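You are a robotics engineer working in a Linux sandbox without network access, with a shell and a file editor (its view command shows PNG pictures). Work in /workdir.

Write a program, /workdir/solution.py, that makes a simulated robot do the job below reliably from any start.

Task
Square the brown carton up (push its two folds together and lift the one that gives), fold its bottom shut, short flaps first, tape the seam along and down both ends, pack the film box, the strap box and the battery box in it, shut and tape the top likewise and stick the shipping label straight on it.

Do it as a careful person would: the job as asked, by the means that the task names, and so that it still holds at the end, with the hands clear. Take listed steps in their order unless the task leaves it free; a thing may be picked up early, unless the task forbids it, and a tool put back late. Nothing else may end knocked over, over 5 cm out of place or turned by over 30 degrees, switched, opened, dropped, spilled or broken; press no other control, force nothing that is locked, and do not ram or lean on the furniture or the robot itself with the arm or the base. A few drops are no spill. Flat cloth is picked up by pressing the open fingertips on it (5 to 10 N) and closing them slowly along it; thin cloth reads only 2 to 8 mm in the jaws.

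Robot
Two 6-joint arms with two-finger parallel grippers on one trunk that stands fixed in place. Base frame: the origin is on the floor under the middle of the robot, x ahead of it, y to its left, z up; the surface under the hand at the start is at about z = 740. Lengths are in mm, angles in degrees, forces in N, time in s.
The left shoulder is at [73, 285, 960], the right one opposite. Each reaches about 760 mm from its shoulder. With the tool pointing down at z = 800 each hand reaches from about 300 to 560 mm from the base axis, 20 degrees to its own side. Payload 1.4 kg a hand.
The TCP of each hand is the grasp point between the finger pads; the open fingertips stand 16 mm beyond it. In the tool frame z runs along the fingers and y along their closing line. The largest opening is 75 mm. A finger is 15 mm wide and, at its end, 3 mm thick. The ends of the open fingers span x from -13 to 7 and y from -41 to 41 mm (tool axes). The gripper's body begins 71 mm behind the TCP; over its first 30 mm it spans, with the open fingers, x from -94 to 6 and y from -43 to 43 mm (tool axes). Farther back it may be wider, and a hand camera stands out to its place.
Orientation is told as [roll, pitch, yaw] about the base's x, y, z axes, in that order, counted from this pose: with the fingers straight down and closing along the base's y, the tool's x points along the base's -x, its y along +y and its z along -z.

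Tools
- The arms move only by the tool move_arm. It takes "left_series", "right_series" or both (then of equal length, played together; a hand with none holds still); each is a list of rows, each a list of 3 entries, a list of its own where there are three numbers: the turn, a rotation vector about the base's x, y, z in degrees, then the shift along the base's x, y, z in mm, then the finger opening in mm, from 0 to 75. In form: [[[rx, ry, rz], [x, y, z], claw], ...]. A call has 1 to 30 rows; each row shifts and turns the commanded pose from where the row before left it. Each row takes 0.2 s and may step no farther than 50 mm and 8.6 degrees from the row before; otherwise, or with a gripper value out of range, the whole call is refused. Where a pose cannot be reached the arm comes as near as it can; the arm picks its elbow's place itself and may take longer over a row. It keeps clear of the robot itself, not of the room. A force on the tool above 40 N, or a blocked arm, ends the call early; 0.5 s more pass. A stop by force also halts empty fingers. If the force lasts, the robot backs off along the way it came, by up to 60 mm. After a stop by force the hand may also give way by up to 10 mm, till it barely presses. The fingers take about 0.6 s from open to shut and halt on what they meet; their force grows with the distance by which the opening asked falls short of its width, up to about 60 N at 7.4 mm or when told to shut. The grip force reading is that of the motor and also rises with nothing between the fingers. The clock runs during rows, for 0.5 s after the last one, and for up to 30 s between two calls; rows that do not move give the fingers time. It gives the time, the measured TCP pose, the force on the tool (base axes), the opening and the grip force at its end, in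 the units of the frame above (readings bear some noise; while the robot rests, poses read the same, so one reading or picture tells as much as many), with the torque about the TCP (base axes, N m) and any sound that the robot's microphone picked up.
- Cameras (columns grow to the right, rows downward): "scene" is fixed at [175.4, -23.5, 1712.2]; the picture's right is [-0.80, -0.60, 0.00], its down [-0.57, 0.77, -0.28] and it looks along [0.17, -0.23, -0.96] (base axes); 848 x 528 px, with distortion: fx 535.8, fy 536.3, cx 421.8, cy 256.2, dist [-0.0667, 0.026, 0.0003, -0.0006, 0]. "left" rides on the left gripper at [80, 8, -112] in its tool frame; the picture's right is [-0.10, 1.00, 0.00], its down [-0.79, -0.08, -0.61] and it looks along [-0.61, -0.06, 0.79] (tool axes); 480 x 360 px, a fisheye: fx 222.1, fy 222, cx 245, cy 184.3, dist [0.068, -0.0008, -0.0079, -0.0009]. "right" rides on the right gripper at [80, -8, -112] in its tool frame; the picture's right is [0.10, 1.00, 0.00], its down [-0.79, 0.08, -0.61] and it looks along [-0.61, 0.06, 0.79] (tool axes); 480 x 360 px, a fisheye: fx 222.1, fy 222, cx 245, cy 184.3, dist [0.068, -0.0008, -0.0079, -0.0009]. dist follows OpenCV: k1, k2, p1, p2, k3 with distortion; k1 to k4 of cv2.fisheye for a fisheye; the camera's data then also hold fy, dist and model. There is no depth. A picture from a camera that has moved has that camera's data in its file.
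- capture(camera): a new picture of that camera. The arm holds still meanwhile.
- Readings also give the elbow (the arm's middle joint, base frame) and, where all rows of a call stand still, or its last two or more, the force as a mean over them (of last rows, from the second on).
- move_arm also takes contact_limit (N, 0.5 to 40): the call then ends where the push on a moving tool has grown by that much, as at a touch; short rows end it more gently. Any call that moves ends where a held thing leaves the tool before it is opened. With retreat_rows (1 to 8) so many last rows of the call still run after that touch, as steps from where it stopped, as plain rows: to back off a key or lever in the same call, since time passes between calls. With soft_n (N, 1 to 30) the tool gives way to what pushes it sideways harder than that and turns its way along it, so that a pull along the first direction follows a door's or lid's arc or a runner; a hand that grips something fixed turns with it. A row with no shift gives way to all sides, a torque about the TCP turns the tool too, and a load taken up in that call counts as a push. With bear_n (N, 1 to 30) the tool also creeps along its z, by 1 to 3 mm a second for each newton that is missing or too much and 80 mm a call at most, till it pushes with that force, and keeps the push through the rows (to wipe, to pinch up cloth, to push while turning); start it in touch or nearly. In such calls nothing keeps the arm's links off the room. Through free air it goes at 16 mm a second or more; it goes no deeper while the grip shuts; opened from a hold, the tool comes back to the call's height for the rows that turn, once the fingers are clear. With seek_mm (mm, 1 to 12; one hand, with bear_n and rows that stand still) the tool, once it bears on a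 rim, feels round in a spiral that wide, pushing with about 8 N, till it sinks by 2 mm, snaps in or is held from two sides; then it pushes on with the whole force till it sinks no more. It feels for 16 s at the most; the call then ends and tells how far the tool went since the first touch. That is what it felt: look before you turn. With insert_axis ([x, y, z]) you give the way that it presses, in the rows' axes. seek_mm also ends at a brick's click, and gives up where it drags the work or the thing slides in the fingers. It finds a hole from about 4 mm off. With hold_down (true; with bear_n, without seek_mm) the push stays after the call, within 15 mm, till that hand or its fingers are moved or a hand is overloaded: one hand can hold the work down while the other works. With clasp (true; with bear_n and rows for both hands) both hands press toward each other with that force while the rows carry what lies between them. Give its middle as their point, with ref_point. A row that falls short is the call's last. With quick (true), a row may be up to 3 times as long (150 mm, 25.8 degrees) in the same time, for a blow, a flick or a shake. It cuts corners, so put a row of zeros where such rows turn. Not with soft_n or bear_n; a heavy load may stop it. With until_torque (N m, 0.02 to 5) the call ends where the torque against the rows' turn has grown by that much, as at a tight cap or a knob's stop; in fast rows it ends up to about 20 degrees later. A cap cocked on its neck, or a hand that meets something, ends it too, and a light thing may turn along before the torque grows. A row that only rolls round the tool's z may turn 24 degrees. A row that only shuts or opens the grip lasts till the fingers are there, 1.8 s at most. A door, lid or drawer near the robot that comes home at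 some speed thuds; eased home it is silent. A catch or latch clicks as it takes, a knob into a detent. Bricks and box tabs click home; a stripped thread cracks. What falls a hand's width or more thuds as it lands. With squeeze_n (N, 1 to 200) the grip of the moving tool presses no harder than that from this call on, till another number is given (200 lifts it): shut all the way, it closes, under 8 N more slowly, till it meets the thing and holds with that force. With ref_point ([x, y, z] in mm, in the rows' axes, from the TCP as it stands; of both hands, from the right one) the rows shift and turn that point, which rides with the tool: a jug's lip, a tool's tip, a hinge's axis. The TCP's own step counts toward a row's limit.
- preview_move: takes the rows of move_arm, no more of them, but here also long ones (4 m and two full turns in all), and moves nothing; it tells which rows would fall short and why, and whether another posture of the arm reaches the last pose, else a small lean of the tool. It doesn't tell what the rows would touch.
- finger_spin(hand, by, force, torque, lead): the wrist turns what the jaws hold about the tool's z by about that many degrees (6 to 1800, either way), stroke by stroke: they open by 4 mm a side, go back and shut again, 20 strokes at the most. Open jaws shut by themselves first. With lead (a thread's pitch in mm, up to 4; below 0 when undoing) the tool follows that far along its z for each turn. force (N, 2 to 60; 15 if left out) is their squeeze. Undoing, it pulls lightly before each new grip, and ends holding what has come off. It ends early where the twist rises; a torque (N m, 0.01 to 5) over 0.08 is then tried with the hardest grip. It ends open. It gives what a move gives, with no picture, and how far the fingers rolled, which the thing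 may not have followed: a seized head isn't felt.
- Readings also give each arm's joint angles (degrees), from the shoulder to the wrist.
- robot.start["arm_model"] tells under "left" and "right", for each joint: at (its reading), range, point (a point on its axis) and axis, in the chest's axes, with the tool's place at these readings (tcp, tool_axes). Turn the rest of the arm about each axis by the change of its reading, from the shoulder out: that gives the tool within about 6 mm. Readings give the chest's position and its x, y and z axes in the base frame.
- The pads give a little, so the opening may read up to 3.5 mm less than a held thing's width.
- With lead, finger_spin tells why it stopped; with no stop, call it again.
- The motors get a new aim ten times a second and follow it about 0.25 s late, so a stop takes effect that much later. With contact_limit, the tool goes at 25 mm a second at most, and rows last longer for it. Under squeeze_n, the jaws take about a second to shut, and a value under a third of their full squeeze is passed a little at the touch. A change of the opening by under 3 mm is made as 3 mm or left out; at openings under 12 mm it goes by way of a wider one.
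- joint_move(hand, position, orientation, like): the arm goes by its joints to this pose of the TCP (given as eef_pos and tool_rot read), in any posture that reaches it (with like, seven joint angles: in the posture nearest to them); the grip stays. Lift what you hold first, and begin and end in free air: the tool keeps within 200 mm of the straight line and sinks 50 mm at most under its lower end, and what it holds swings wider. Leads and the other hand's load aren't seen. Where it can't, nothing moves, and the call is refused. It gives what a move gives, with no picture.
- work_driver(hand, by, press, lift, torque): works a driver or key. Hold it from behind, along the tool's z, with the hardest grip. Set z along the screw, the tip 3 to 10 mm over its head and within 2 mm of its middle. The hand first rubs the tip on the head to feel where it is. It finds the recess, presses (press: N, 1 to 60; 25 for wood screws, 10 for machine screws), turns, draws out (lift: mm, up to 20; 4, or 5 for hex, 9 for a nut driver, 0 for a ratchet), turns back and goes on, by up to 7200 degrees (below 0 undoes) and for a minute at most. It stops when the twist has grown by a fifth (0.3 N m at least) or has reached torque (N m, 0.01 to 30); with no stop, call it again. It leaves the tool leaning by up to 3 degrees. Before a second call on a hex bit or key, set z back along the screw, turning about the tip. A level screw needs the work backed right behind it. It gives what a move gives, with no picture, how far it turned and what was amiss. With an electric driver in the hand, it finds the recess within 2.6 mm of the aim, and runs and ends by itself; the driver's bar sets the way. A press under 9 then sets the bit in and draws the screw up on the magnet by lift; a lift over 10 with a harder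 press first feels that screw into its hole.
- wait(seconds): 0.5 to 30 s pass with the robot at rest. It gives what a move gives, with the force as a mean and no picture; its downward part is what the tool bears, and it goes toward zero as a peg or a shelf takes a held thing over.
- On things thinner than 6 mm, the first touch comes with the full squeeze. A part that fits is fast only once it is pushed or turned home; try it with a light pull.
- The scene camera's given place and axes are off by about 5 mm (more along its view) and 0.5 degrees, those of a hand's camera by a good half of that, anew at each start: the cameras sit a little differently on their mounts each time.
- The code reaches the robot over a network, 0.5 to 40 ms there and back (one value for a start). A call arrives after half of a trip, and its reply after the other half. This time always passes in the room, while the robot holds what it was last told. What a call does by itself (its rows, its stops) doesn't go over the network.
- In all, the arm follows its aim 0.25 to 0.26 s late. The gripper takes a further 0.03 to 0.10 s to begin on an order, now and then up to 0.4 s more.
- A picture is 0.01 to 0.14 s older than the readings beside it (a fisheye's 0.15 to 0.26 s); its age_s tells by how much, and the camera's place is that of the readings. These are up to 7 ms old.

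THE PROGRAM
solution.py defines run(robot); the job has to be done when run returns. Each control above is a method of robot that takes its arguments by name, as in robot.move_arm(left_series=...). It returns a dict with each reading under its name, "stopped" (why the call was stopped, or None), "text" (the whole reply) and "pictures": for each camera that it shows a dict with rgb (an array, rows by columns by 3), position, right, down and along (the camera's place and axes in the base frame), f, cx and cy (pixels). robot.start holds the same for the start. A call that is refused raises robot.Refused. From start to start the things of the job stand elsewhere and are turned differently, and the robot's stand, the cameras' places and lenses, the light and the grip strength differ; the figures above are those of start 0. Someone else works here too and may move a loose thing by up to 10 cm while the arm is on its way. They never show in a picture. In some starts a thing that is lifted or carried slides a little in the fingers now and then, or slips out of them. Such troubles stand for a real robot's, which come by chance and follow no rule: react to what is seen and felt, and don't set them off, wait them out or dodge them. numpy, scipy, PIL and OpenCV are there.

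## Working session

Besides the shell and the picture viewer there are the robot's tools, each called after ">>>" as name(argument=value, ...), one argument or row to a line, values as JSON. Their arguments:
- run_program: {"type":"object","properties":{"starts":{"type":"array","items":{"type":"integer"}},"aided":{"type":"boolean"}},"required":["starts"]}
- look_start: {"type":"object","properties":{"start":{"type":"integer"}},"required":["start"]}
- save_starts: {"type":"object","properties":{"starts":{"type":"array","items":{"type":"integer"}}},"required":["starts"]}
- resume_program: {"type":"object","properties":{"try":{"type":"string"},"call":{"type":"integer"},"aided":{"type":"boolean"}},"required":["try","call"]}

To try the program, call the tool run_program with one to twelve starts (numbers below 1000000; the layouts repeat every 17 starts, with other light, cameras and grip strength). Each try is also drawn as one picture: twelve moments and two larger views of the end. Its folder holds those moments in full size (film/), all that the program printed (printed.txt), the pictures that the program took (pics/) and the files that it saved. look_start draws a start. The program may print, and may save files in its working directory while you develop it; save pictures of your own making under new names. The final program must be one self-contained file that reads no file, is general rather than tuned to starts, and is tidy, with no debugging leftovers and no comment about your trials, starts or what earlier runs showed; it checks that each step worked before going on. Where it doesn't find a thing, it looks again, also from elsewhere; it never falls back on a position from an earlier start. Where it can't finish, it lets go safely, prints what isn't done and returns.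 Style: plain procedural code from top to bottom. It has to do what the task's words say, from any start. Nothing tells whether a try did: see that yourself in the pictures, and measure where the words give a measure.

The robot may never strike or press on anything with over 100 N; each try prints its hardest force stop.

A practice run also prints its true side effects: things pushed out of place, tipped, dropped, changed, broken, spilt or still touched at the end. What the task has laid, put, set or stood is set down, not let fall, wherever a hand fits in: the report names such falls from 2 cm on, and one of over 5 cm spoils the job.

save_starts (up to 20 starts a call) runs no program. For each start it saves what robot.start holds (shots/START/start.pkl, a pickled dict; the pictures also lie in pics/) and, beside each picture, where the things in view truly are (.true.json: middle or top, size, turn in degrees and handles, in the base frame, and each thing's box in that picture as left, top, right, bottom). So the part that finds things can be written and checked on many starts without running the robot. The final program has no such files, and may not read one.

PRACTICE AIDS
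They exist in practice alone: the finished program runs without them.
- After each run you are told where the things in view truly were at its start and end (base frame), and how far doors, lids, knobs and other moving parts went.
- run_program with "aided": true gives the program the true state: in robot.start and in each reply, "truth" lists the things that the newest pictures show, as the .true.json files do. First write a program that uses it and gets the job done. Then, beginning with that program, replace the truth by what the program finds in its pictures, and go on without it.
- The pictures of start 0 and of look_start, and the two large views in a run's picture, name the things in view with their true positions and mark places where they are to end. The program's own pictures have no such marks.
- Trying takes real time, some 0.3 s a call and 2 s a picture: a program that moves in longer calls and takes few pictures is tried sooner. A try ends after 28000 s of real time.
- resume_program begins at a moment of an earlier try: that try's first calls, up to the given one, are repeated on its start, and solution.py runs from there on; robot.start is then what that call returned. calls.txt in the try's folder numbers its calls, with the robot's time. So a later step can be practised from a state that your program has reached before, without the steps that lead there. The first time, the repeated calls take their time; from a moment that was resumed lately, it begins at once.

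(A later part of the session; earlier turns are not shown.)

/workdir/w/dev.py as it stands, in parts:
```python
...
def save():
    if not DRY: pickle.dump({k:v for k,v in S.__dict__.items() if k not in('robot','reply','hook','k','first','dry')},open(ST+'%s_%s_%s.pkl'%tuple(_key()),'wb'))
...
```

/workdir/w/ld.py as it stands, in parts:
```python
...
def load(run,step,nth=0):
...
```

View /workdir/w/ends134.png

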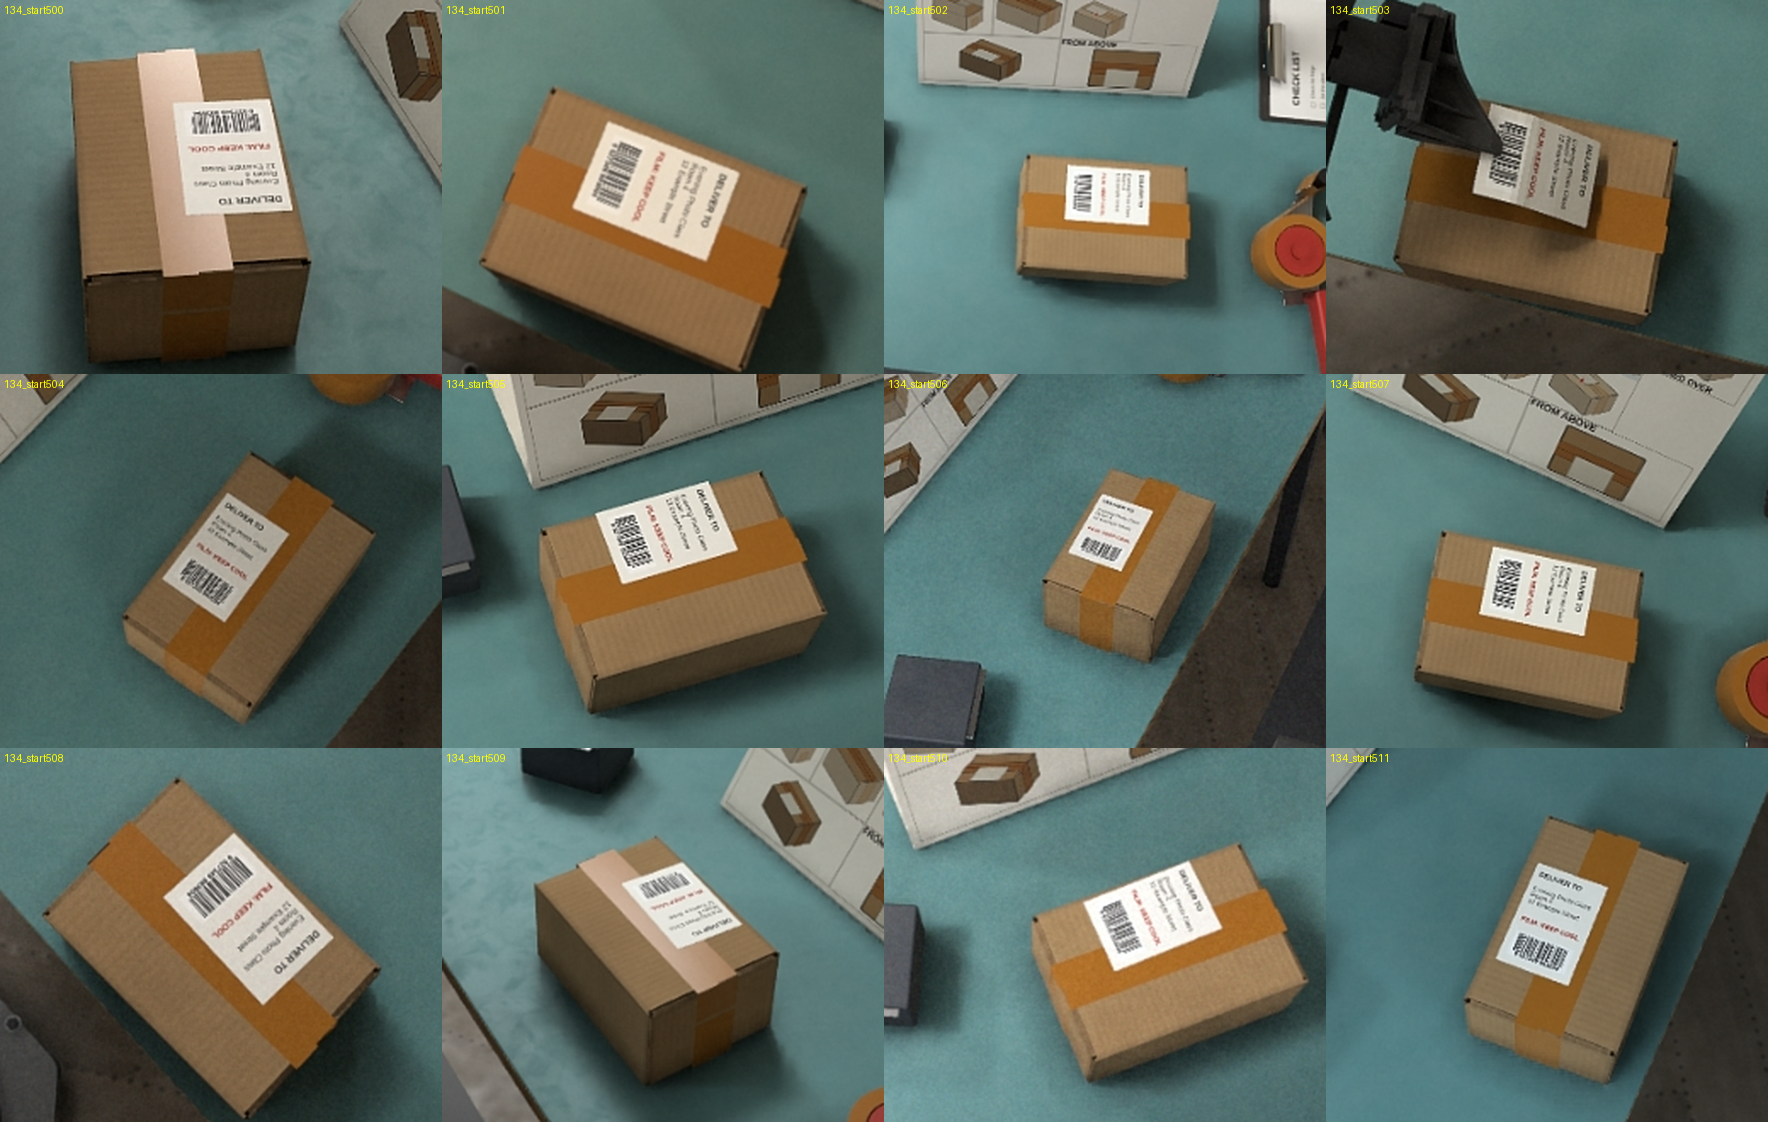

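View /workdir/runs/134_start503/film.png

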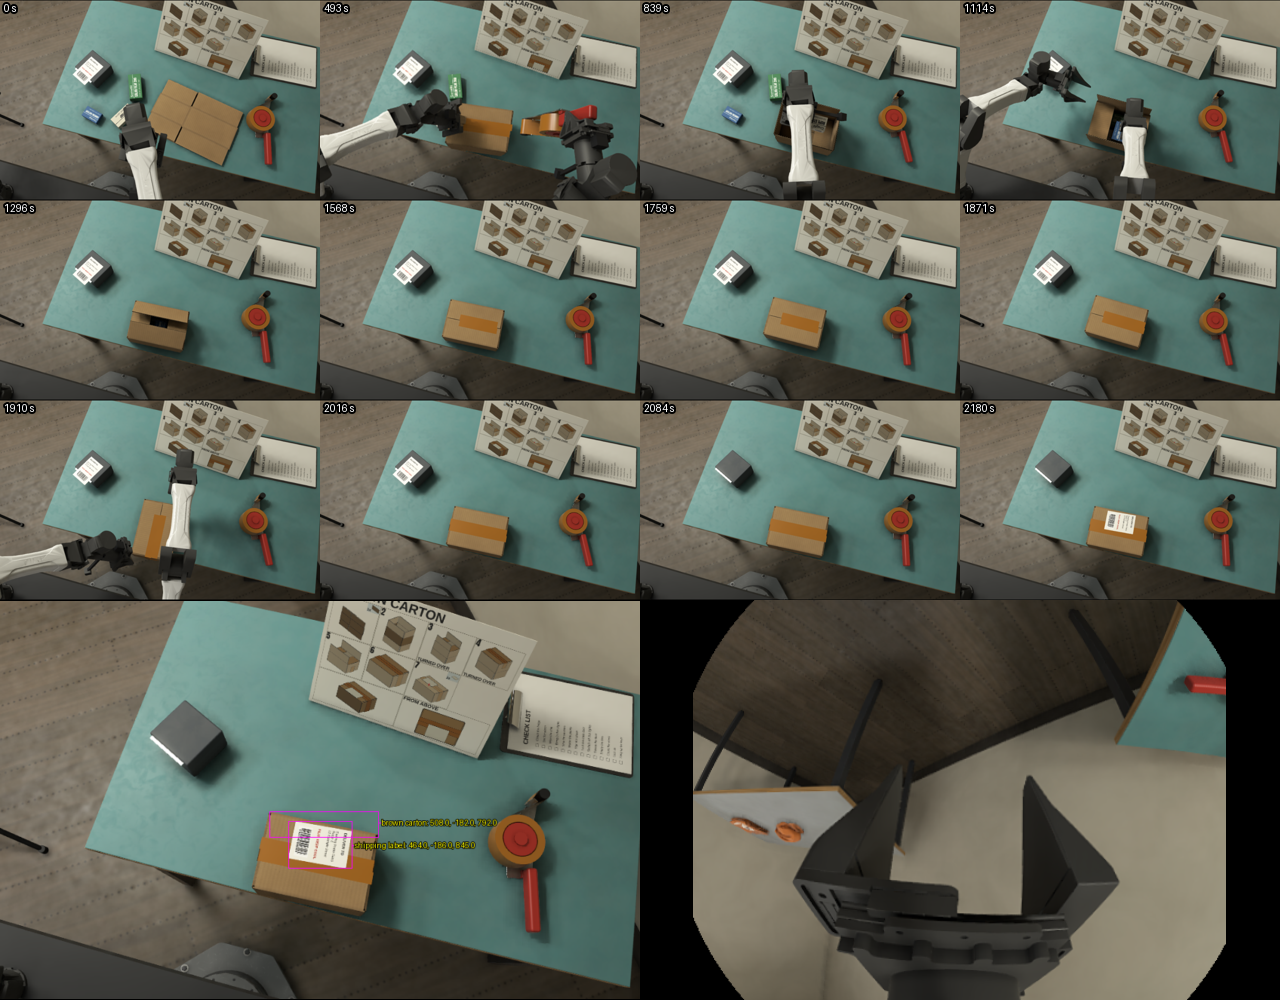

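```bash
cd /workdir/runs; head -5 134_start508/calls.txt | cut -c1-300; for s in 500 505 508; do echo == $s; grep -n -i -E "stop|block" 134_start$s/calls.txt | cut -c1-260 | head -20; done
```

```text
1 1.0 s move_arm
2 5.2 s move_arm
3 5.2 s capture
4 5.4 s capture
5 5.6 s capture
== 500
== 505
== 508
```

```bash
cd /workdir/w; sed -n 1061,1228p job.py
```

```text
def at_box(name, place, lean=0, off=0, roll=0, up=0, claw=None):
    """A hand across a box, its camera toward the box's yaw. With lean its fingers point away from there."""
    Q = Rz(place[2]) @ Rx(roll)
    p = vec(*place[:2], TABLE + BOXES[name][1][2] - 3) + Q @ vec(off, 0, up)
    return at(p, Q @ frame((-sin(lean), 0, -cos(lean)), x=(1, 0, 0)), claw=claw)


def access(h, name, place, *how):
    """The leeway of a hand at a box and on its way up from there."""
    least = leeway(h, at_box(name, place, *how), name)
    if least < 3:
        return least - 50
    low = at_box(name, place, *how, 60)
    return min(least, *[leeway(h, at(*between(low, raised(h, low), t)), name) for t in (0, 0.25, 0.5)])


def packing_grip(name, place):
    """The right hand's best upright grip, as the carton needs it: its merit, the turn of the box's yaw, and how."""
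    def merit(turn, how):
        return min(access('right', name, place + (0, 0, turn), *how), 30) - abs(how[2]) / 3

    hows = [(0, 22 if name == 'battery box' else -8, roll) for roll in (-12, 0, 12)]
    return max((merit(turn, how), turn, how) for turn in (0, 180) for how in hows)


def relay(name):
    """A hand, a grip and a free spot with which a box gets into the reach of the packing grip."""
    def ease(h, turn, lean, off, roll):
        free = min(access(h, name, place + (0, 0, turn), lean, off, roll), 25)
        return free - abs(lean) / 10 - off / 10 - abs(roll) / 3

    size, place = BOXES[name][1], S.things[name]
    near = int(S.edges[0])
    grid = product(range(max(near + 60, 270), near + 330, 30), range(-480, 181, 30), range(0, 180, 30))
    spots = [vec(x, y, yaw) for x, y, yaw in grid if 250 < np.hypot(x - 60, y + 300) < 545]
    spots = [(packing_grip(name, p)[0], p) for p in spots if room_at(name, p) > 22]
    spots = sorted(spots, key=lambda t: -t[0])[:150]
    grips = list(product((0, 180), (-30, -15, 0, 15, 30, 40, 50), (0, size[0] / 2 - 18), (-20, -10, 0, 10, 20)))
    plans = []
    for h in HANDS:
        for taking, turn, lean, off, roll in sorted((ease(h, *how), *how) for how in grips)[-2:]:
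            for (again, free), end in product(spots if taking > -20 else (), (0, 180)):
                goal = free + (0, 0, end)
                merit = min(taking + 5, again, access(h, name, goal, lean, off, 0), 25)
                plans.append((merit - np.linalg.norm((goal - place)[:2]) / 100, h, turn, (lean, off, roll), goal))
    return max(plans, key=lambda plan: plan[0], default=(-99, None, None, None, None))


def pick_box(h, name, turn, how):
    """Takes a box across its breadth. If a finger lands on the box, tries a little to either side.
    A box that stands on its edge is tipped flat first."""
    def way(up, aside=0, claw=None):
        place = S.things[name]
        return at_box(name, place + Rz(place[2]) @ vec(0, aside, turn), *how, up, claw)

    breadth, height = BOXES[name][1][1:]
    look = at_box(name, S.things[name] + (0, 0, turn), min(how[0], 15), *how[1:], 70 + max(how[0], 0) / 2, 75)
    travel(**{h: eased(h, look)})
    check(still_there(h, name), 'the %s has moved' % name)
    for aside in (0, 8, -8):
        move(speed=15, rest=1, **{h: [way(35, aside), way(0, aside)]})
        if lag(h)[2] < 10:
            break
        show(h)  # DEV
    show(h)  # DEV
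    grip(3, **{h: breadth - 12})
    if width(h) < breadth - 6:
        grip(3, **{h: height - 12})
        if holds(h, height - 5, height + 3):
            tipped = [at_box(name, S.things[name] + (0, 0, turn), *how[:2], roll, 3) for roll in (50, -50)]
            move(turn=4, rest=2, **{h: max(tipped, key=lambda w: leeway(h, w, name))})
            raise Trouble('the %s stood on its edge' % name)
    check(holds(h, breadth - 6, breadth + 6), 'the %s is not in the fingers' % name)
    S.load[h] = (1.5, vec(0, 0, 15))
    move(speed=15, rest=1, **{h: way(50)})
    show(h)  # DEV


def set_box_down(h, name, goal, lean, off, roll=0):
    def way(up):
        return at_box(name, goal, lean, off, roll, up)

    travel(**{h: way(50)})
    move(speed=12, **{h: way(10)})
    S.load[h] = None
    move(speed=6, rest=1, **{h: way(0)})
    grip(2, **{h: 75})
    move(speed=20, **{h: way(60)})
    S.things[name] = goal


def berth(name):
    """A box's place in the carton and the height of its underside. The two long boxes lie side by side
    on the floor and the small one across them, all clear of the short flaps' sweep."""
    x, turn, floor = {'film box': (39, 90, 748), 'strap box': (-39, 90, 748), 'battery box': (-11, 0, 788)}[name]
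    return vec(*frame_of(S.carton)(x, 0, 0)[:2], S.carton[2] + turn), floor


def put_in(name):
    """Lowers the held box between the flaps into its berth, and lets go once it is felt to be down."""
    size, W, Z = BOXES[name][1], frame_of(S.carton), Rz(S.carton[2])
    top = berth(name)[1] + size[2]
    if name == 'battery box':
        ways = [at(W(x, 2, z), Z @ DOWN) for x, z in ((-38, 975), (-38, 845), (-33, top + 10), (-33, top - 3))]
    else:
        side = 1 if name == 'film box' else -1
        stages = ((0, -12, 975, 0), (18, -12, 880, 6), (30, -8, 838, 10), (33, -3, 820, 10),
                  (33, -3, top + 15, 10), (33, -3, top + 3, 10))
        ways = [at(W(side * x, y, z), Z @ Ry(-side * roll) @ rpy(0, 0, 90)) for x, y, z, roll in stages]
    ways[0] = eased('right', ways[0])
    approach(right=ways[0])
    move(speed=10, right=ways[1:-1])
    S.load['right'] = None
    move(speed=6, rest=1, right=ways[-1])
    show('right'); shot('in')  # DEV
    check(holds('right', size[1] - 6, size[1] + 6), 'the %s has slipped out' % name)
    check(lag('right')[2] < 16, 'the %s does not go down' % name)
    grip(2, right=size[1] + 8)
    move(speed=15, right=ways[-2::-1])


def is_packed(name):
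    travel(right=eased('right', at(frame_of(S.carton)(0, -12, 1010), rpy(0, 0, S.carton[2] + 90))))
    pic, (place, floor) = glance('right'), berth(name)
    found, quality = locate(pic, box_shape(name, floor), place, 40, 18)
    versus(name, found, quality, pic); print('   berth', I(place))  # DEV
    return quality > 0.4


def fetch_box(names):
    """Takes whichever of these boxes is the handiest in the packing grip, and tells its name and how it was taken.
    A box that is out of that grip's reach is brought nearer first; a carton that is in the way is slid aside."""
    for _ in range(6):
        find(*names)
        (merit, turn, how), name = max((packing_grip(name, S.things[name]), name) for name in names)
        if merit >= 8:
            print(' direct', name, round(merit), turn, how)  # DEV
            pick_box('right', name, turn, how)
            return name, turn, how
        (merit, h, turn, how, goal), name = max(((relay(name), name) for name in names), key=lambda plan: plan[0][0])
        print(' relay', name, round(merit), h, turn, how, goal)  # DEV
        aside = work_place((400, -320))
        if merit < 10 and astray(aside):
            stand_at(aside)
        elif merit < -8:
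            rake(name)
        else:
            pick_box(h, name, turn, how)
            set_box_down(h, name, goal, *how[:2])
    raise Trouble('no box can be brought into reach')


def pack(*names):
    see_standing()
    if not (S.fetched and is_packed(S.fetched)):
        name, turn, how = fetch_box([name for name in names if name in S.things])
        S.fetched = name
        try:
            put_in(name)
        except Trouble:
            if holds('right', BOXES[name][1][1] - 6, BOXES[name][1][1] + 6):
                set_box_down('right', name, S.things[name] + (0, 0, turn), *how)
            raise
    del S.things[S.fetched]
    S.fetched, S.work = None, work_place()


# ------------------------------------------------------------------ the label, and tidying up
```

```bash
cd /workdir/runs; for b in 126 129 134; do echo $b: $(grep -l "battery box is not in the fingers" ${b}_start*/printed.txt ${b}_start*/log.txt 2>/dev/null | tr '\n' ' '); done; cat 134_start507/printed.txt; ls 134_start507/pics | grep png | tr '\n' ' '; ls 134_start507/film; sed -n 100,117p ../w/job.py; grep -n "^BOXES" -A4 ../w/see.py; sed -n 165,177p ../w/job.py; grep -n "def grip" -A14 ../w/core.py
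```

```text
126:
129: 129_start421/log.txt
134: 134_start500/printed.txt 134_start504/printed.txt 134_start505/printed.txt 134_start507/printed.txt 134_start511/printed.txt
Trying to pack the battery box: the battery box is not in the fingers.
The carton is packed, taped and labelled.
000_left.png 000_right.png 000_scene.png 003_scene.png 004_scene.png 005_scene.png 011_left.png 016_left.png 021_left.png 027_left.png 032_left.png 040_right.png 046_right.png 051_right.png 056_right.png 061_right.png 064_scene.png 066_scene.png 067_scene.png 071_scene.png 079_scene.png 083_scene.png 110_scene.png 113_right.png 115_scene.png 116_scene.png 119_scene.png 135_scene.png 136_scene.png 139_scene.png 149_scene.png 153_scene.png 168_scene.png 172_scene.png 186_scene.png 187_scene.png 191_right.png 196_right.png 199_right.png 204_scene.png 208_right.png 219_scene.png 222_right.png 243_scene.png 247_scene.png 254_scene.png 255_scene.png 259_scene.png 264_scene.png 265_scene.png 269_right.png 274_right.png 277_right.png 282_scene.png 285_right.png 305_scene.png 308_scene.png 313_scene.png 316_scene.png 325_scene.png 328_scene.png 335_scene.png 344_scene.png 347_scene.png 353_scene.png 354_scene.png 355_scene.png 360_right.png 367_scene.png 375_scene.png 376_scene.png 381_right.png 388_scene.png 396_scene.png 397_scene.png 400_scene.png 410_scene.png 411_scene.png 416_right.png 425_scene.png 426_scene.png 430_left.png 444_scene.png 449_right.png 456_scene.png 463_scene.png 467_scene.png 476_scene.png 477_scene.png 480_scene.png 489_scene.png 492_scene.png 497_scene.png 512_scene.png 516_scene.png 530_scene.png 534_right.png 539_right.png 542_right.png 546_scene.png 550_right.png 560_scene.png 563_right.png 582_scene.png 586_scene.png 592_scene.png 593_scene.png 597_scene.png 603_scene.png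 604_scene.png 608_right.png 613_right.png 616_right.png 620_scene.png 623_right.png 642_scene.png 643_scene.png 647_left.png 656_scene.png 657_scene.png 661_scene.png 665_right.png 677_scene.png 681_right.png 697_right.png 00_0s.png
01_195s.png
02_465s.png
03_685s.png
04_767s.png
05_908s.png
06_1025s.png
07_1124s.png
08_1231s.png
09_1258s.png
10_1366s.png
11_1460s.png
        check(best[name] > 0.38, 'the %s is nowhere to be seen' % name)


def still_there(h, name):
    """Looks at a thing from the hand that is about to take it, or else from afar, and notes where it is now.
    It is still there if it is where it was expected, or where the last such look showed it."""
    expected, way, pic = S.things[name], S.aim[h], glance(h)
    place, quality = spot(pic, name, S.lies[name], expected, 120, 36)
    versus(name, place, quality, pic)  # DEV
    if quality > 0.35:
        S.things[name] = place
    else:
        find(name)
        travel(**{h: way})
    known, S.glanced[name] = (expected, S.glanced.get(name, expected)), S.things[name]
    return any((abs(S.things[name] - p) < (15, 15, 10)).all() for p in known)


220:BOXES = {'film box': ('green', vec(114, 56, 38)), 'strap box': ('cream', vec(100, 50, 40)),
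221-         'battery box': ('blue', vec(76, 48, 30))}
222-SHAPES = {name: {'face up': box_shape(name, TABLE), 'on its edge': box_shape(name, TABLE, True)} for name in BOXES}
223-SHAPES['label'] = {'face up': [('dark', [block((-34, 85), (-60, 60), (TABLE, 813))]),
224-                               ('white', [block((-57, 57), (-38, 38), (FEEDER,))])]}
def packed():
    return not any(name in S.things for name in BOXES)


def holds(h, low, high):
    return low < width(h) < high


def lag(h):
    """How far the fingertips are from where they are meant to be."""
    return fingertips(h) - S.aim[h][0] - 16 * S.aim[h][1][:, 2]


346:def grip(rest=2, **claws):
347-    """Opens or shuts the fingers. If a stop halts them, they are told once more."""
348-    with suppress(Trouble):
349-        return move(rest=rest, **{h: (*S.aim[h][:3], claw) for h, claw in claws.items()})
350-    move(rest=rest, **{h: S.aim[h] for h in claws})
351-
352-
353-def shifted(h, d, claw=None):
354-    return S.aim[h][0] + d, S.aim[h][1], np.zeros(6), claw
355-
356-
357-def wait(seconds):
358-    S.reply = S.robot.wait(seconds=seconds)
359-
360-
```

```bash
cd /workdir/w; cat > m2.py <<'EOF'
import sys
from PIL import Image, ImageDraw
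d = sys.argv[1]; names = sys.argv[2:]
ims = [Image.open(f'../runs/{d}/pics/{n}.png').convert('RGB') for n in names]
ims = [im.resize((int(im.width * 400 / im.height), 400)) for im in ims]
W = 1930; x = y = 0; pos = []
for im in ims:
    if x + im.width > W: x, y = 0, y + 400
    pos.append((x, y)); x += im.width
out = Image.new('RGB', (W, y + 400))
for im, p, n in zip(ims, pos, names):
    ImageDraw.Draw(im).text((4, 4), n, fill=(255, 255, 0)); out.paste(im, p)
out.save('a.png')
EOF
python3 m2.py 134_start507 411_scene 416_right 425_scene 430_left 444_scene 449_right; sed -n 385,440p ../runs/134_start507/calls.txt | tr '\n' ';'; diff <(sed -n '/^def at_box/,/^def at_label/p' job_v10.py) <(sed -n '/^def at_box/,/^def at_label/p' job.py); diff core_v10.py core.py; diff see_v10.py see.py
```

```text
385 848.1 s move_arm;386 849.6 s move_arm;387 851.1 s move_arm;388 852.5 s move_arm;389 853.8 s move_arm;390 855.5 s move_arm;391 862.0 s move_arm;392 864.6 s move_arm;393 864.6 s capture;394 864.8 s capture;395 876.3 s move_arm;396 878.7 s move_arm;397 879.8 s move_arm;398 879.8 s capture;399 881.8 s move_arm;400 883.3 s move_arm;401 884.8 s move_arm;402 886.6 s move_arm;403 890.9 s move_arm;404 893.5 s move_arm;405 894.8 s move_arm;406 895.9 s move_arm;407 897.2 s move_arm;408 898.4 s move_arm;409 900.1 s move_arm;410 906.6 s move_arm;411 908.2 s move_arm;412 908.2 s capture;413 915.0 s move_arm;414 916.2 s move_arm;415 918.5 s move_arm;416 919.6 s move_arm;417 919.6 s capture;418 921.6 s move_arm;419 923.1 s move_arm;420 924.9 s move_arm;421 926.6 s move_arm;422 929.3 s move_arm;423 930.3 s move_arm;424 930.3 s capture;425 933.9 s move_arm;426 935.2 s move_arm;427 936.3 s move_arm;428 939.2 s move_arm;429 940.5 s move_arm;430 943.7 s move_arm;431 943.8 s capture;432 950.6 s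 move_arm;433 951.8 s move_arm;434 953.7 s move_arm;435 953.7 s capture;436 955.3 s move_arm;437 957.5 s move_arm;438 960.0 s move_arm;439 961.5 s move_arm;440 963.4 s move_arm;33d32
<     outline = block(np.linspace(-0.5, 0.5, 5) * size[0], np.linspace(-0.5, 0.5, 3) * size[1], (0,))
37c36
<     spots = [(packing_grip(name, p)[0], p) for p in spots if room(frame_of(p, TABLE)(outline), handled=name) > 22]
---
>     spots = [(packing_grip(name, p)[0], p) for p in spots if room_at(name, p) > 22]
134c133
<     for _ in range(4):
---
>     for _ in range(6):
145a145,146
>         elif merit < -8:
>             rake(name)
147d147
<             check(merit > -15, 'the %s is out of reach' % name)
```

View /workdir/w/a.png

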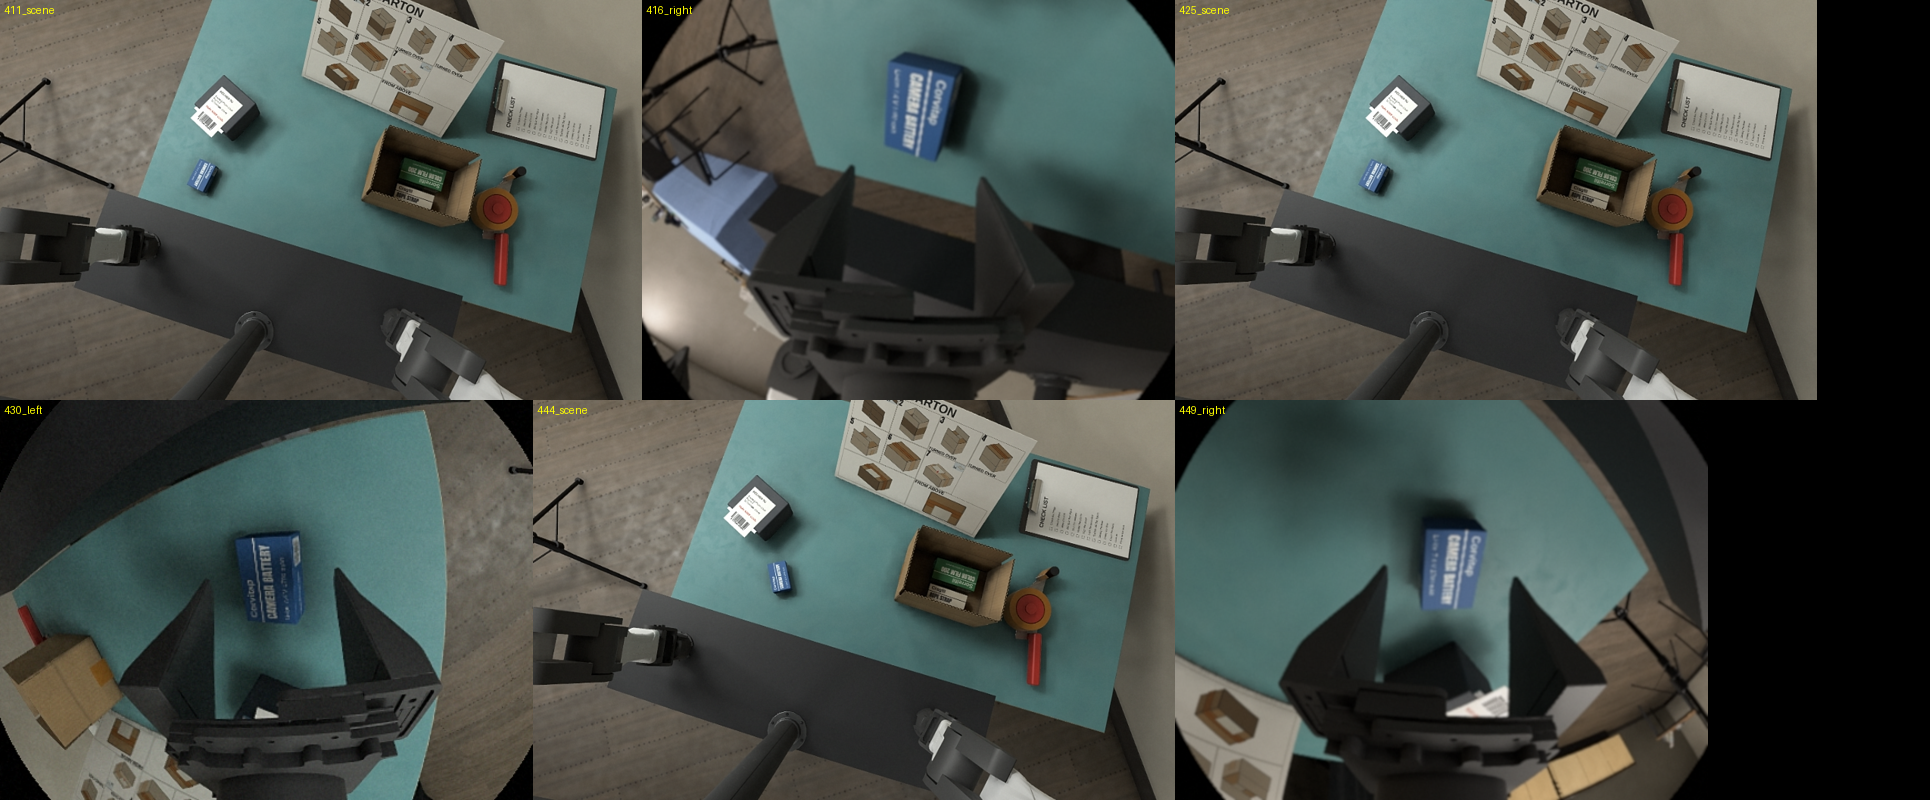

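```bash
cd /workdir/w; diff job_v10.py job.py | head -150; cat > m3.py <<'EOF'
import sys, glob, json, numpy as np
for s in sys.argv[1:]:
    print(s)
    for f in sorted(glob.glob(f'../runs/{s}/pics/*.json'), key=lambda f: int(f.split('/')[-1].split('_')[0])):
        n = f.split('/')[-1]
        if 'scene' in n or not 330 < int(n.split('_')[0]) < 640: continue
        c = json.load(open(f))
        print('  ', n, np.round(c['position']), np.round(c['along'], 2))
EOF
python3 m3.py 134_start500 134_start504 134_start505 134_start511 134_start507
```

```text
47c47
< def views(*spots):
---
> def views(spots):
52c52,53
<         travel(**{h: outward(h, azimuth(h, spot), 230, 1070, 18)})
---
>         radius = np.clip(np.hypot(*(spot[:2] - S.arm[h][0][:2])) - 250, 230, 380)
>         travel(**{h: outward(h, azimuth(h, spot), radius, 1070, 18)})
76,78c77,84
<     best = dict.fromkeys(names, 0.38)
<     spots = [('left', (480, 100)), ('right', (460, -560)), ('right', (480, -100)), ('left', (480, 400))]
<     for pic in views(*(spots[1:2] + spots if names == ('tape gun',) else spots)):
---
>     def spots():
>         if only_gun:
>             yield 'right', (460, -560)
>             yield from (('right', S.things['tape gun']), ('right', (400, -800)))
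>         yield from (('left', (480, 100)), ('right', (460, -560)), ('right', (480, -100)), ('left', (480, 400)))
> 
>     best, only_gun = dict.fromkeys(names, 0.38), names == ('tape gun',)
>     for pic in views(spots()):
80c86
<         for name, area in product(names, below + [(vec(480, -150, 0), 550)]):
---
>         for name, area in product(names, below + [(vec(480, -400 if only_gun else -150, 0), 550)]):
123c129
<     pics = (without(pic, 'tape gun') for pic in views(('right', S.carton), ('left', S.carton)))
---
>     pics = (without(pic, 'tape gun') for pic in views([('right', S.carton), ('left', S.carton)]))
202c208
< # ------------------------------------------------------------------ keeping clear
---
> # ------------------------------------------------------------------ keeping clear, and reaching far
243a250,285
> def room_at(name, place):
>     """How far a thing would keep from the others if it lay at that place."""
>     low, high, _ = BOUNDS[name]
>     outline = block(np.linspace(low[0], high[0], 5), np.linspace(low[1], high[1], 3), (0,))
>     return room(frame_of(place, TABLE)(outline), handled=name)
> 
> 
> def rake(name):
>     """Reaches over a box or the gun's roll, where no grip gets at it, and rakes it nearer with the shut fingertips."""
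>     def ways(h, roll, aside, far):
>         heading = azimuth(h, middle) + aside
>         out, R = Rz(heading)[:, 0], rpy(0, -4, heading) @ Rz(roll)
>         behind = next(d for d in range(99) if cv2.pointPolygonTest(outline, (middle + d * out)[:2], False) < 0) + 20
>         stages = (0, 40), (0, 0), (far / 2, 0), (far + 10, 0), (far, 50)
>         return [eased(h, tip(middle + (behind - nearer) * out + up * UP, R, claw=0)) for nearer, up in stages]
> 
>     def merit(how):
>         h, _, aside, far = how
>         shift = Rz(azimuth(h, middle) + aside) @ vec(-far, 0, 0)
>         free = [room_at(name, place + t * shift) for t in (0.4, 0.7, 1)] + [(middle + shift)[0] - S.edges[0] - 60]
>         reach = [leeway(h, way, name) for way in ways(*how)]
>         return min(*free, *reach, 12) - np.hypot(*(middle + shift - S.arm[h][0])[:2]) / 10
> 
>     place = S.things[name]
>     solid = frame_of(place)(SHAPES[name][S.lies[name]][0][1][0])
>     middle, outline = vec(*solid.mean(0)[:2], solid[:, 2].max() - 15), cv2.convexHull(np.float32(solid[:, :2]))
>     h, *how = max(product(HANDS, (35, -35), range(-40, 41, 10), (60, 90, 120)), key=merit)
>     print(' rake', name, h, how, [round(leeway(h, way, name)) for way in ways(h, *how)])  # DEV
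>     above, behind, *raking = ways(h, *how)
>     check(leeway(h, behind, name) > -20, 'the %s is out of reach' % name)
>     travel(**{h: above})
>     move(speed=10, rest=1, **{h: behind})
>     show(h)  # DEV
>     move(speed=12, **{h: raking})
> 
> 
562a605
>     goal[0] = max(goal[0], S.edges[0] + 70)
575c618,623
<     """Takes a gun that stands on its edge by its handle, and tips it until it comes to lie flat."""
---
>     """Takes a gun that stands on its edge by its handle, and tips it until it comes to lie flat.
>     If it would land near the table's edge, it is slid inward first."""
>     def landing(roll):
>         lying = frame_of(place, TABLE + 25)(20, -80 * np.sign(roll), 0)
>         return lying, (vec(S.edges[0] + 90, S.edges[2] + 90, 0) - lying).clip(0)
> 
577,580c625,630
<         side = np.sign(roll)
<         edge, stages = vec(0, -24 * side, 0), ((roll, 0, 80), (roll, 0, 0), (45 * side, 30, 0), (50 * side, 50, 0))
<         return [at(frame_of(place, TABLE + up)(edge + Rx(tipped * side) @ (handle - edge)),
<                    Rz(place[2]) @ Rx(rolled) @ Ry(-lean) @ rpy(0, 0, turn)) for rolled, tipped, up in stages]
---
>         side, goal = np.sign(roll), place + landing(roll)[1]
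>         edge = vec(0, -24 * side, 0)
>         stages = ((place, roll, 0, 80), (place, roll, 0, 0), (goal, roll, 0, 0),
>                   (goal, 45 * side, 30, 0), (goal, 50 * side, 50, 0))
>         return [at(frame_of(where, TABLE + up)(edge + Rx(tipped * side) @ (handle - edge)),
>                    Rz(place[2]) @ Rx(rolled) @ Ry(-lean) @ rpy(0, 0, turn)) for where, rolled, tipped, up in stages]
583,586c633,636
<         lying = frame_of(place, TABLE + 25)(20, -80 * np.sign(how[2]), 0)
<         free = min(room(lying[None], 50, 'tape gun'), lying[0] - S.edges[0], 15)
<         reach = min(leeway('right', way, 'tape gun') for way in ways(*how))
<         return min(free, reach) - abs(how[1]) / 10 - abs(how[2]) / 20
---
>         lying, inward = landing(how[2])
>         reach = [leeway('right', way, 'tape gun') for way in ways(*how)]
>         free = min(room((lying + inward)[None], 50, 'tape gun'), *reach, 15)
>         return free - abs(how[1]) / 10 - abs(how[2]) / 20 - inward.sum() / 20
612c662,663
<     check(leeway('right', way(60, 757), 'tape gun') > -5, 'the tape gun is out of reach')
---
>     if leeway('right', way(60, 757), 'tape gun') < -5:
>         return rake('tape gun')
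624c675,676
<         stages = (20, 1000, 55), (20, 945, 55), (-35, 900, 45), (-75, 835, 25), (-92, HANDLE, 5), (-92, 880, 5)
---
>         stages = ((20, 1070, 55), (65, 985, 55), (20, 945, 55), (-35, 900, 45),
>                   (-75, 835, 25), (-92, HANDLE, 5), (-92, 880, 5))
644c696
<     hanging = [at((285, -510, 998), rpy(0, 0, yaw)) for yaw in yaws]
---
>     hanging = [at((285, -510, 1002), rpy(0, 0, yaw)) for yaw in yaws]
1041d1092
<     outline = block(np.linspace(-0.5, 0.5, 5) * size[0], np.linspace(-0.5, 0.5, 3) * size[1], (0,))
1045c1096
<     spots = [(packing_grip(name, p)[0], p) for p in spots if room(frame_of(p, TABLE)(outline), handled=name) > 22]
---
>     spots = [(packing_grip(name, p)[0], p) for p in spots if room_at(name, p) > 22]
1142c1193
<     for _ in range(4):
---
>     for _ in range(6):
1153a1205,1206
>         elif merit < -8:
>             rake(name)
1155d1207
<             check(merit > -15, 'the %s is out of reach' % name)
1188c1240,1241
<     and peels it off. If they feel the feeder's bar under it, they take it nearer its end."""
---
>     and peels it off. If they feel the feeder's bar under it, they take it nearer its end.
>     A carton that stands in the hand's way is slid aside first."""
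1197c1250,1254
<     how = max(product((90, -90), range(15, 40, 3)), key=merit)
---
>     hows = list(product((90, -90), range(15, 49, 3)))
>     if max(map(merit, hows)) < -5:
>         see_standing()
>         stand_at(work_place((400, -320)))
>     how = max(hows, key=merit)
134_start500
   331_right.json [ 396. -483. 1016.] [-0.37 -0.14 -0.92]
   338_right.json [ 292. -429. 1132.] [0.93 0.01 0.37]
   363_right.json [ 162. -366. 1154.] [ 0.71 -0.34 -0.62]
   374_right.json [ 164. -362. 1154.] [ 0.7  -0.36 -0.62]
   379_right.json [ 506. -521.  956.] [ 0.27  0.81 -0.52]
   385_right.json [ 164. -363. 1154.] [ 0.7  -0.36 -0.62]
   399_right.json [ 164. -365. 1154.] [ 0.7  -0.36 -0.62]
   405_right.json [ 373. -479. 1007.] [-0.39 -0.12 -0.91]
   410_right.json [ 406. -507.  890.] [-0.39 -0.13 -0.91]
   413_right.json [ 378. -481. 1016.] [-0.37 -0.14 -0.92]
   419_right.json [ 332. -337. 1130.] [0.92 0.14 0.36]
   504_left.json [ 169.  265. 1154.] [ 0.7  -0.42 -0.58]
   510_left.json [423. 152. 954.] [-0.45 -0.42 -0.78]
   526_left.json [ 169.  265. 1153.] [ 0.7  -0.42 -0.58]
   532_right.json [322. 144. 957.] [ 0.31 -0.54 -0.78]
   551_left.json [ 168.  266. 1154.] [ 0.7  -0.42 -0.58]
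   556_left.json [430.  97. 943.] [ 0.75 -0.2  -0.63]
   572_left.json [ 168.  265. 1153.] [ 0.7  -0.42 -0.58]
   578_right.json [496.   3. 945.] [-0.53  0.35 -0.77]
   598_left.json [369. 229. 943.] [-0.04  0.61 -0.79]
   616_right.json [377. 109. 941.] [-0.51  0.35 -0.78]
   633_right.json [368.  48. 943.] [-0.6   0.21 -0.77]
134_start504
   369_right.json [ 417. -493. 1016.] [-0.32 -0.2  -0.92]
   374_right.json [ 447. -512.  898.] [-0.32 -0.21 -0.92]
   377_right.json [ 415. -489. 1020.] [-0.31 -0.2  -0.93]
   384_right.json [ 301. -446. 1137.] [0.9  0.03 0.43]
   460_right.json [267.  68. 949.] [ 0.64  0.21 -0.74]
   480_left.json [473. 144. 949.] [ 0.77 -0.39 -0.51]
   498_right.json [501.   2. 955.] [-0.46  0.44 -0.77]
   518_left.json [349. 355. 954.] [ 0.5  -0.27 -0.82]
   531_left.json [408. 409. 936.] [ 0.65 -0.4  -0.64]
   549_right.json [286.  83. 941.] [ 0.63  0.24 -0.74]
   621_right.json [ 413. -492. 1014.] [-0.32 -0.2  -0.92]
   626_right.json [ 446. -510.  898.] [-0.32 -0.21 -0.93]
   629_right.json [ 413. -488. 1020.] [-0.31 -0.2  -0.93]
   637_right.json [ 309. -437. 1069.] [0.9  0.02 0.44]
134_start505
   343_right.json [ 419. -678. 1012.] [-0.41 -0.1  -0.91]
   348_right.json [ 419. -677.  892.] [-0.41 -0.1  -0.91]
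   351_right.json [ 422. -676. 1011.] [-0.4  -0.09 -0.91]
   358_right.json [ 320. -541. 1134.] [0.92 0.02 0.38]
   437_right.json [ 313. -131.  957.] [-0.22  0.57 -0.79]
   458_left.json [412.  49. 931.] [-0.09 -0.83 -0.55]
   476_right.json [ 346. -100.  957.] [ 0.5   0.35 -0.79]
   497_right.json [255.  61. 945.] [ 0.49  0.41 -0.77]
   511_left.json [296.  63. 932.] [ 0.72  0.33 -0.62]
   529_right.json [423.   0. 950.] [-0.37  0.48 -0.79]
   616_right.json [ 420. -676. 1010.] [-0.41 -0.1  -0.91]
   621_right.json [ 418. -675.  894.] [-0.41 -0.1  -0.91]
   624_right.json [ 421. -674. 1013.] [-0.4  -0.09 -0.91]
   632_right.json [ 336. -446. 1066.] [0.92 0.02 0.39]
134_start511
   373_left.json [354. -34. 939.] [ 0.78 -0.12 -0.62]
   392_right.json [503. -50. 956.] [-0.55  0.27 -0.79]
   428_right.json [ 482. -118.  929.] [ 0.89  0.13 -0.44]
   446_right.json [ 569. -180.  960.] [-0.34  0.51 -0.79]
   466_left.json [411. 114. 934.] [ 0.77  0.06 -0.64]
   481_left.json [449.  59. 929.] [ 0.84  0.08 -0.53]
   499_right.json [412.  92. 947.] [ 0.34 -0.52 -0.78]
   584_right.json [ 474. -652. 1016.] [-0.38 -0.14 -0.91]
   589_right.json [ 499. -679.  896.] [-0.38 -0.14 -0.91]
   592_right.json [ 475. -650. 1014.] [-0.37 -0.15 -0.92]
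   600_right.json [ 329. -436. 1067.] [ 0.92 -0.01  0.4 ]
   613_right.json [ 330. -437. 1064.] [ 0.92 -0.01  0.39]
134_start507
   360_right.json [259.  29. 970.] [ 0.13  0.54 -0.83]
   381_right.json [351.  33. 956.] [ 0.61  0.03 -0.79]
   416_right.json [376. 204. 930.] [-0.78  0.15 -0.61]
   430_left.json [222. 357. 960.] [ 0.27 -0.43 -0.86]
   449_right.json [247.  45. 952.] [ 0.35  0.49 -0.8 ]
   534_right.json [ 368. -499. 1003.] [-0.41 -0.12 -0.91]
   539_right.json [ 365. -496.  885.] [-0.4  -0.13 -0.91]
   542_right.json [ 369. -498. 1011.] [-0.4  -0.13 -0.91]
   550_right.json [ 303. -450. 1057.] [0.93 0.05 0.35]
   563_right.json [ 300. -450. 1052.] [0.94 0.04 0.34]
   608_right.json [ 368. -499. 1005.] [-0.41 -0.13 -0.9 ]
   613_right.json [ 364. -486.  886.] [-0.4  -0.13 -0.91]
   616_right.json [ 369. -491. 1010.] [-0.4  -0.13 -0.91]
   623_right.json [ 282. -450. 1055.] [0.93 0.11 0.34]
```

```bash
cd /workdir/w; python3 m2.py 134_start504 518_left 531_left 549_right; cp a.png c1.png; python3 m2.py 134_start505 497_right 511_left 529_right; cp a.png c2.png; python3 m2.py 134_start511 466_left 481_left 499_right; cp a.png c3.png; python3 m2.py 134_start500 598_left 616_right 633_right; cp a.png c4.png; python3 -c "
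from PIL import Image
o=Image.new('RGB',(1600,1600))
for i in range(4): o.paste(Image.open(f'c{i+1}.png'),(0,400*i))
o.resize((1200,1200)).save('a.png')"; grep -n "battery" -A12 ../runs/129_start421/log.txt | grep -n -B14 -A6 "not in the fingers" | cut -c1-200
```

```text
22-40-  see carton scene [378 -260 0] q0.87 standing  frbofl=1 [306 -261 866] -90.0 90
23-41- l tip[375 -144 940] err[3 9 5][1 0 1] F[-5 11 2] w74.8
24-42- r tip[374 -371 935] err[1 -4 0][-1 0 0] F[3 -8 4] w74.5
25-43- l tip[372 -156 870] err[3 -4 0][-1 0 0] F[6 -9 3] w75.1
26-44- r tip[368 -364 868] err[-2 5 -1][1 0 0] F[0 0 6] w74.8
27-45-    arc  batofl=2 bawa=90 frbofl=1 lebofl=132 lewa=90 ribofl=134 [307 -256 866] -90.0 90
28---
29-165:  see battery box scene [382 47 -65] q0.84  true [387 47 755] 114.0
30-166: direct battery box 30 0 (0, 22, 0)
31-167:  see battery box right [381 49 -66] q0.76  true [387 47 755] 114.0
32-168- r tip[392 30 769] err[2 2 18][0 -1 -1] F[1 3 10] w74.8
33-169- r tip[396 36 770] err[-1 3 19][0 0 0] F[1 5 11] w74.8
34-170- r tip[382 23 770] err[-1 -2 19][-1 0 -1] F[2 3 12] w74.8
35-171- r tip[382 23 770] err[-1 -2 19][-1 0 -1] F[2 3 12] w74.8
36:172:Trying to pack the battery box: the battery box is not in the fingers.
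37-173-  see carton scene [406 -266 0] q0.67 standing  [335 -270 792] 90.0 90
38-174:  see battery box scene [437 24 -55] q0.80  true [440 23 755] 126.0
39-175: relay battery box 0 right 0 (0, np.float64(20.0), 20) [415.   0. 210.]
40-176-clasp {'left': (-20, 55), 'right': (-30, 55)} [97 89] 8.5
41-177-  P [406 -264 801] 0 theta 180 mid [412 -264 794] grip [0 -19] [-15 -5] Fy [15 -12]
42-178-  P [402 -301 801] 0 theta 180 mid [410 -300 793] grip [0 -17] [-14 -6] Fy [17 -2]
```

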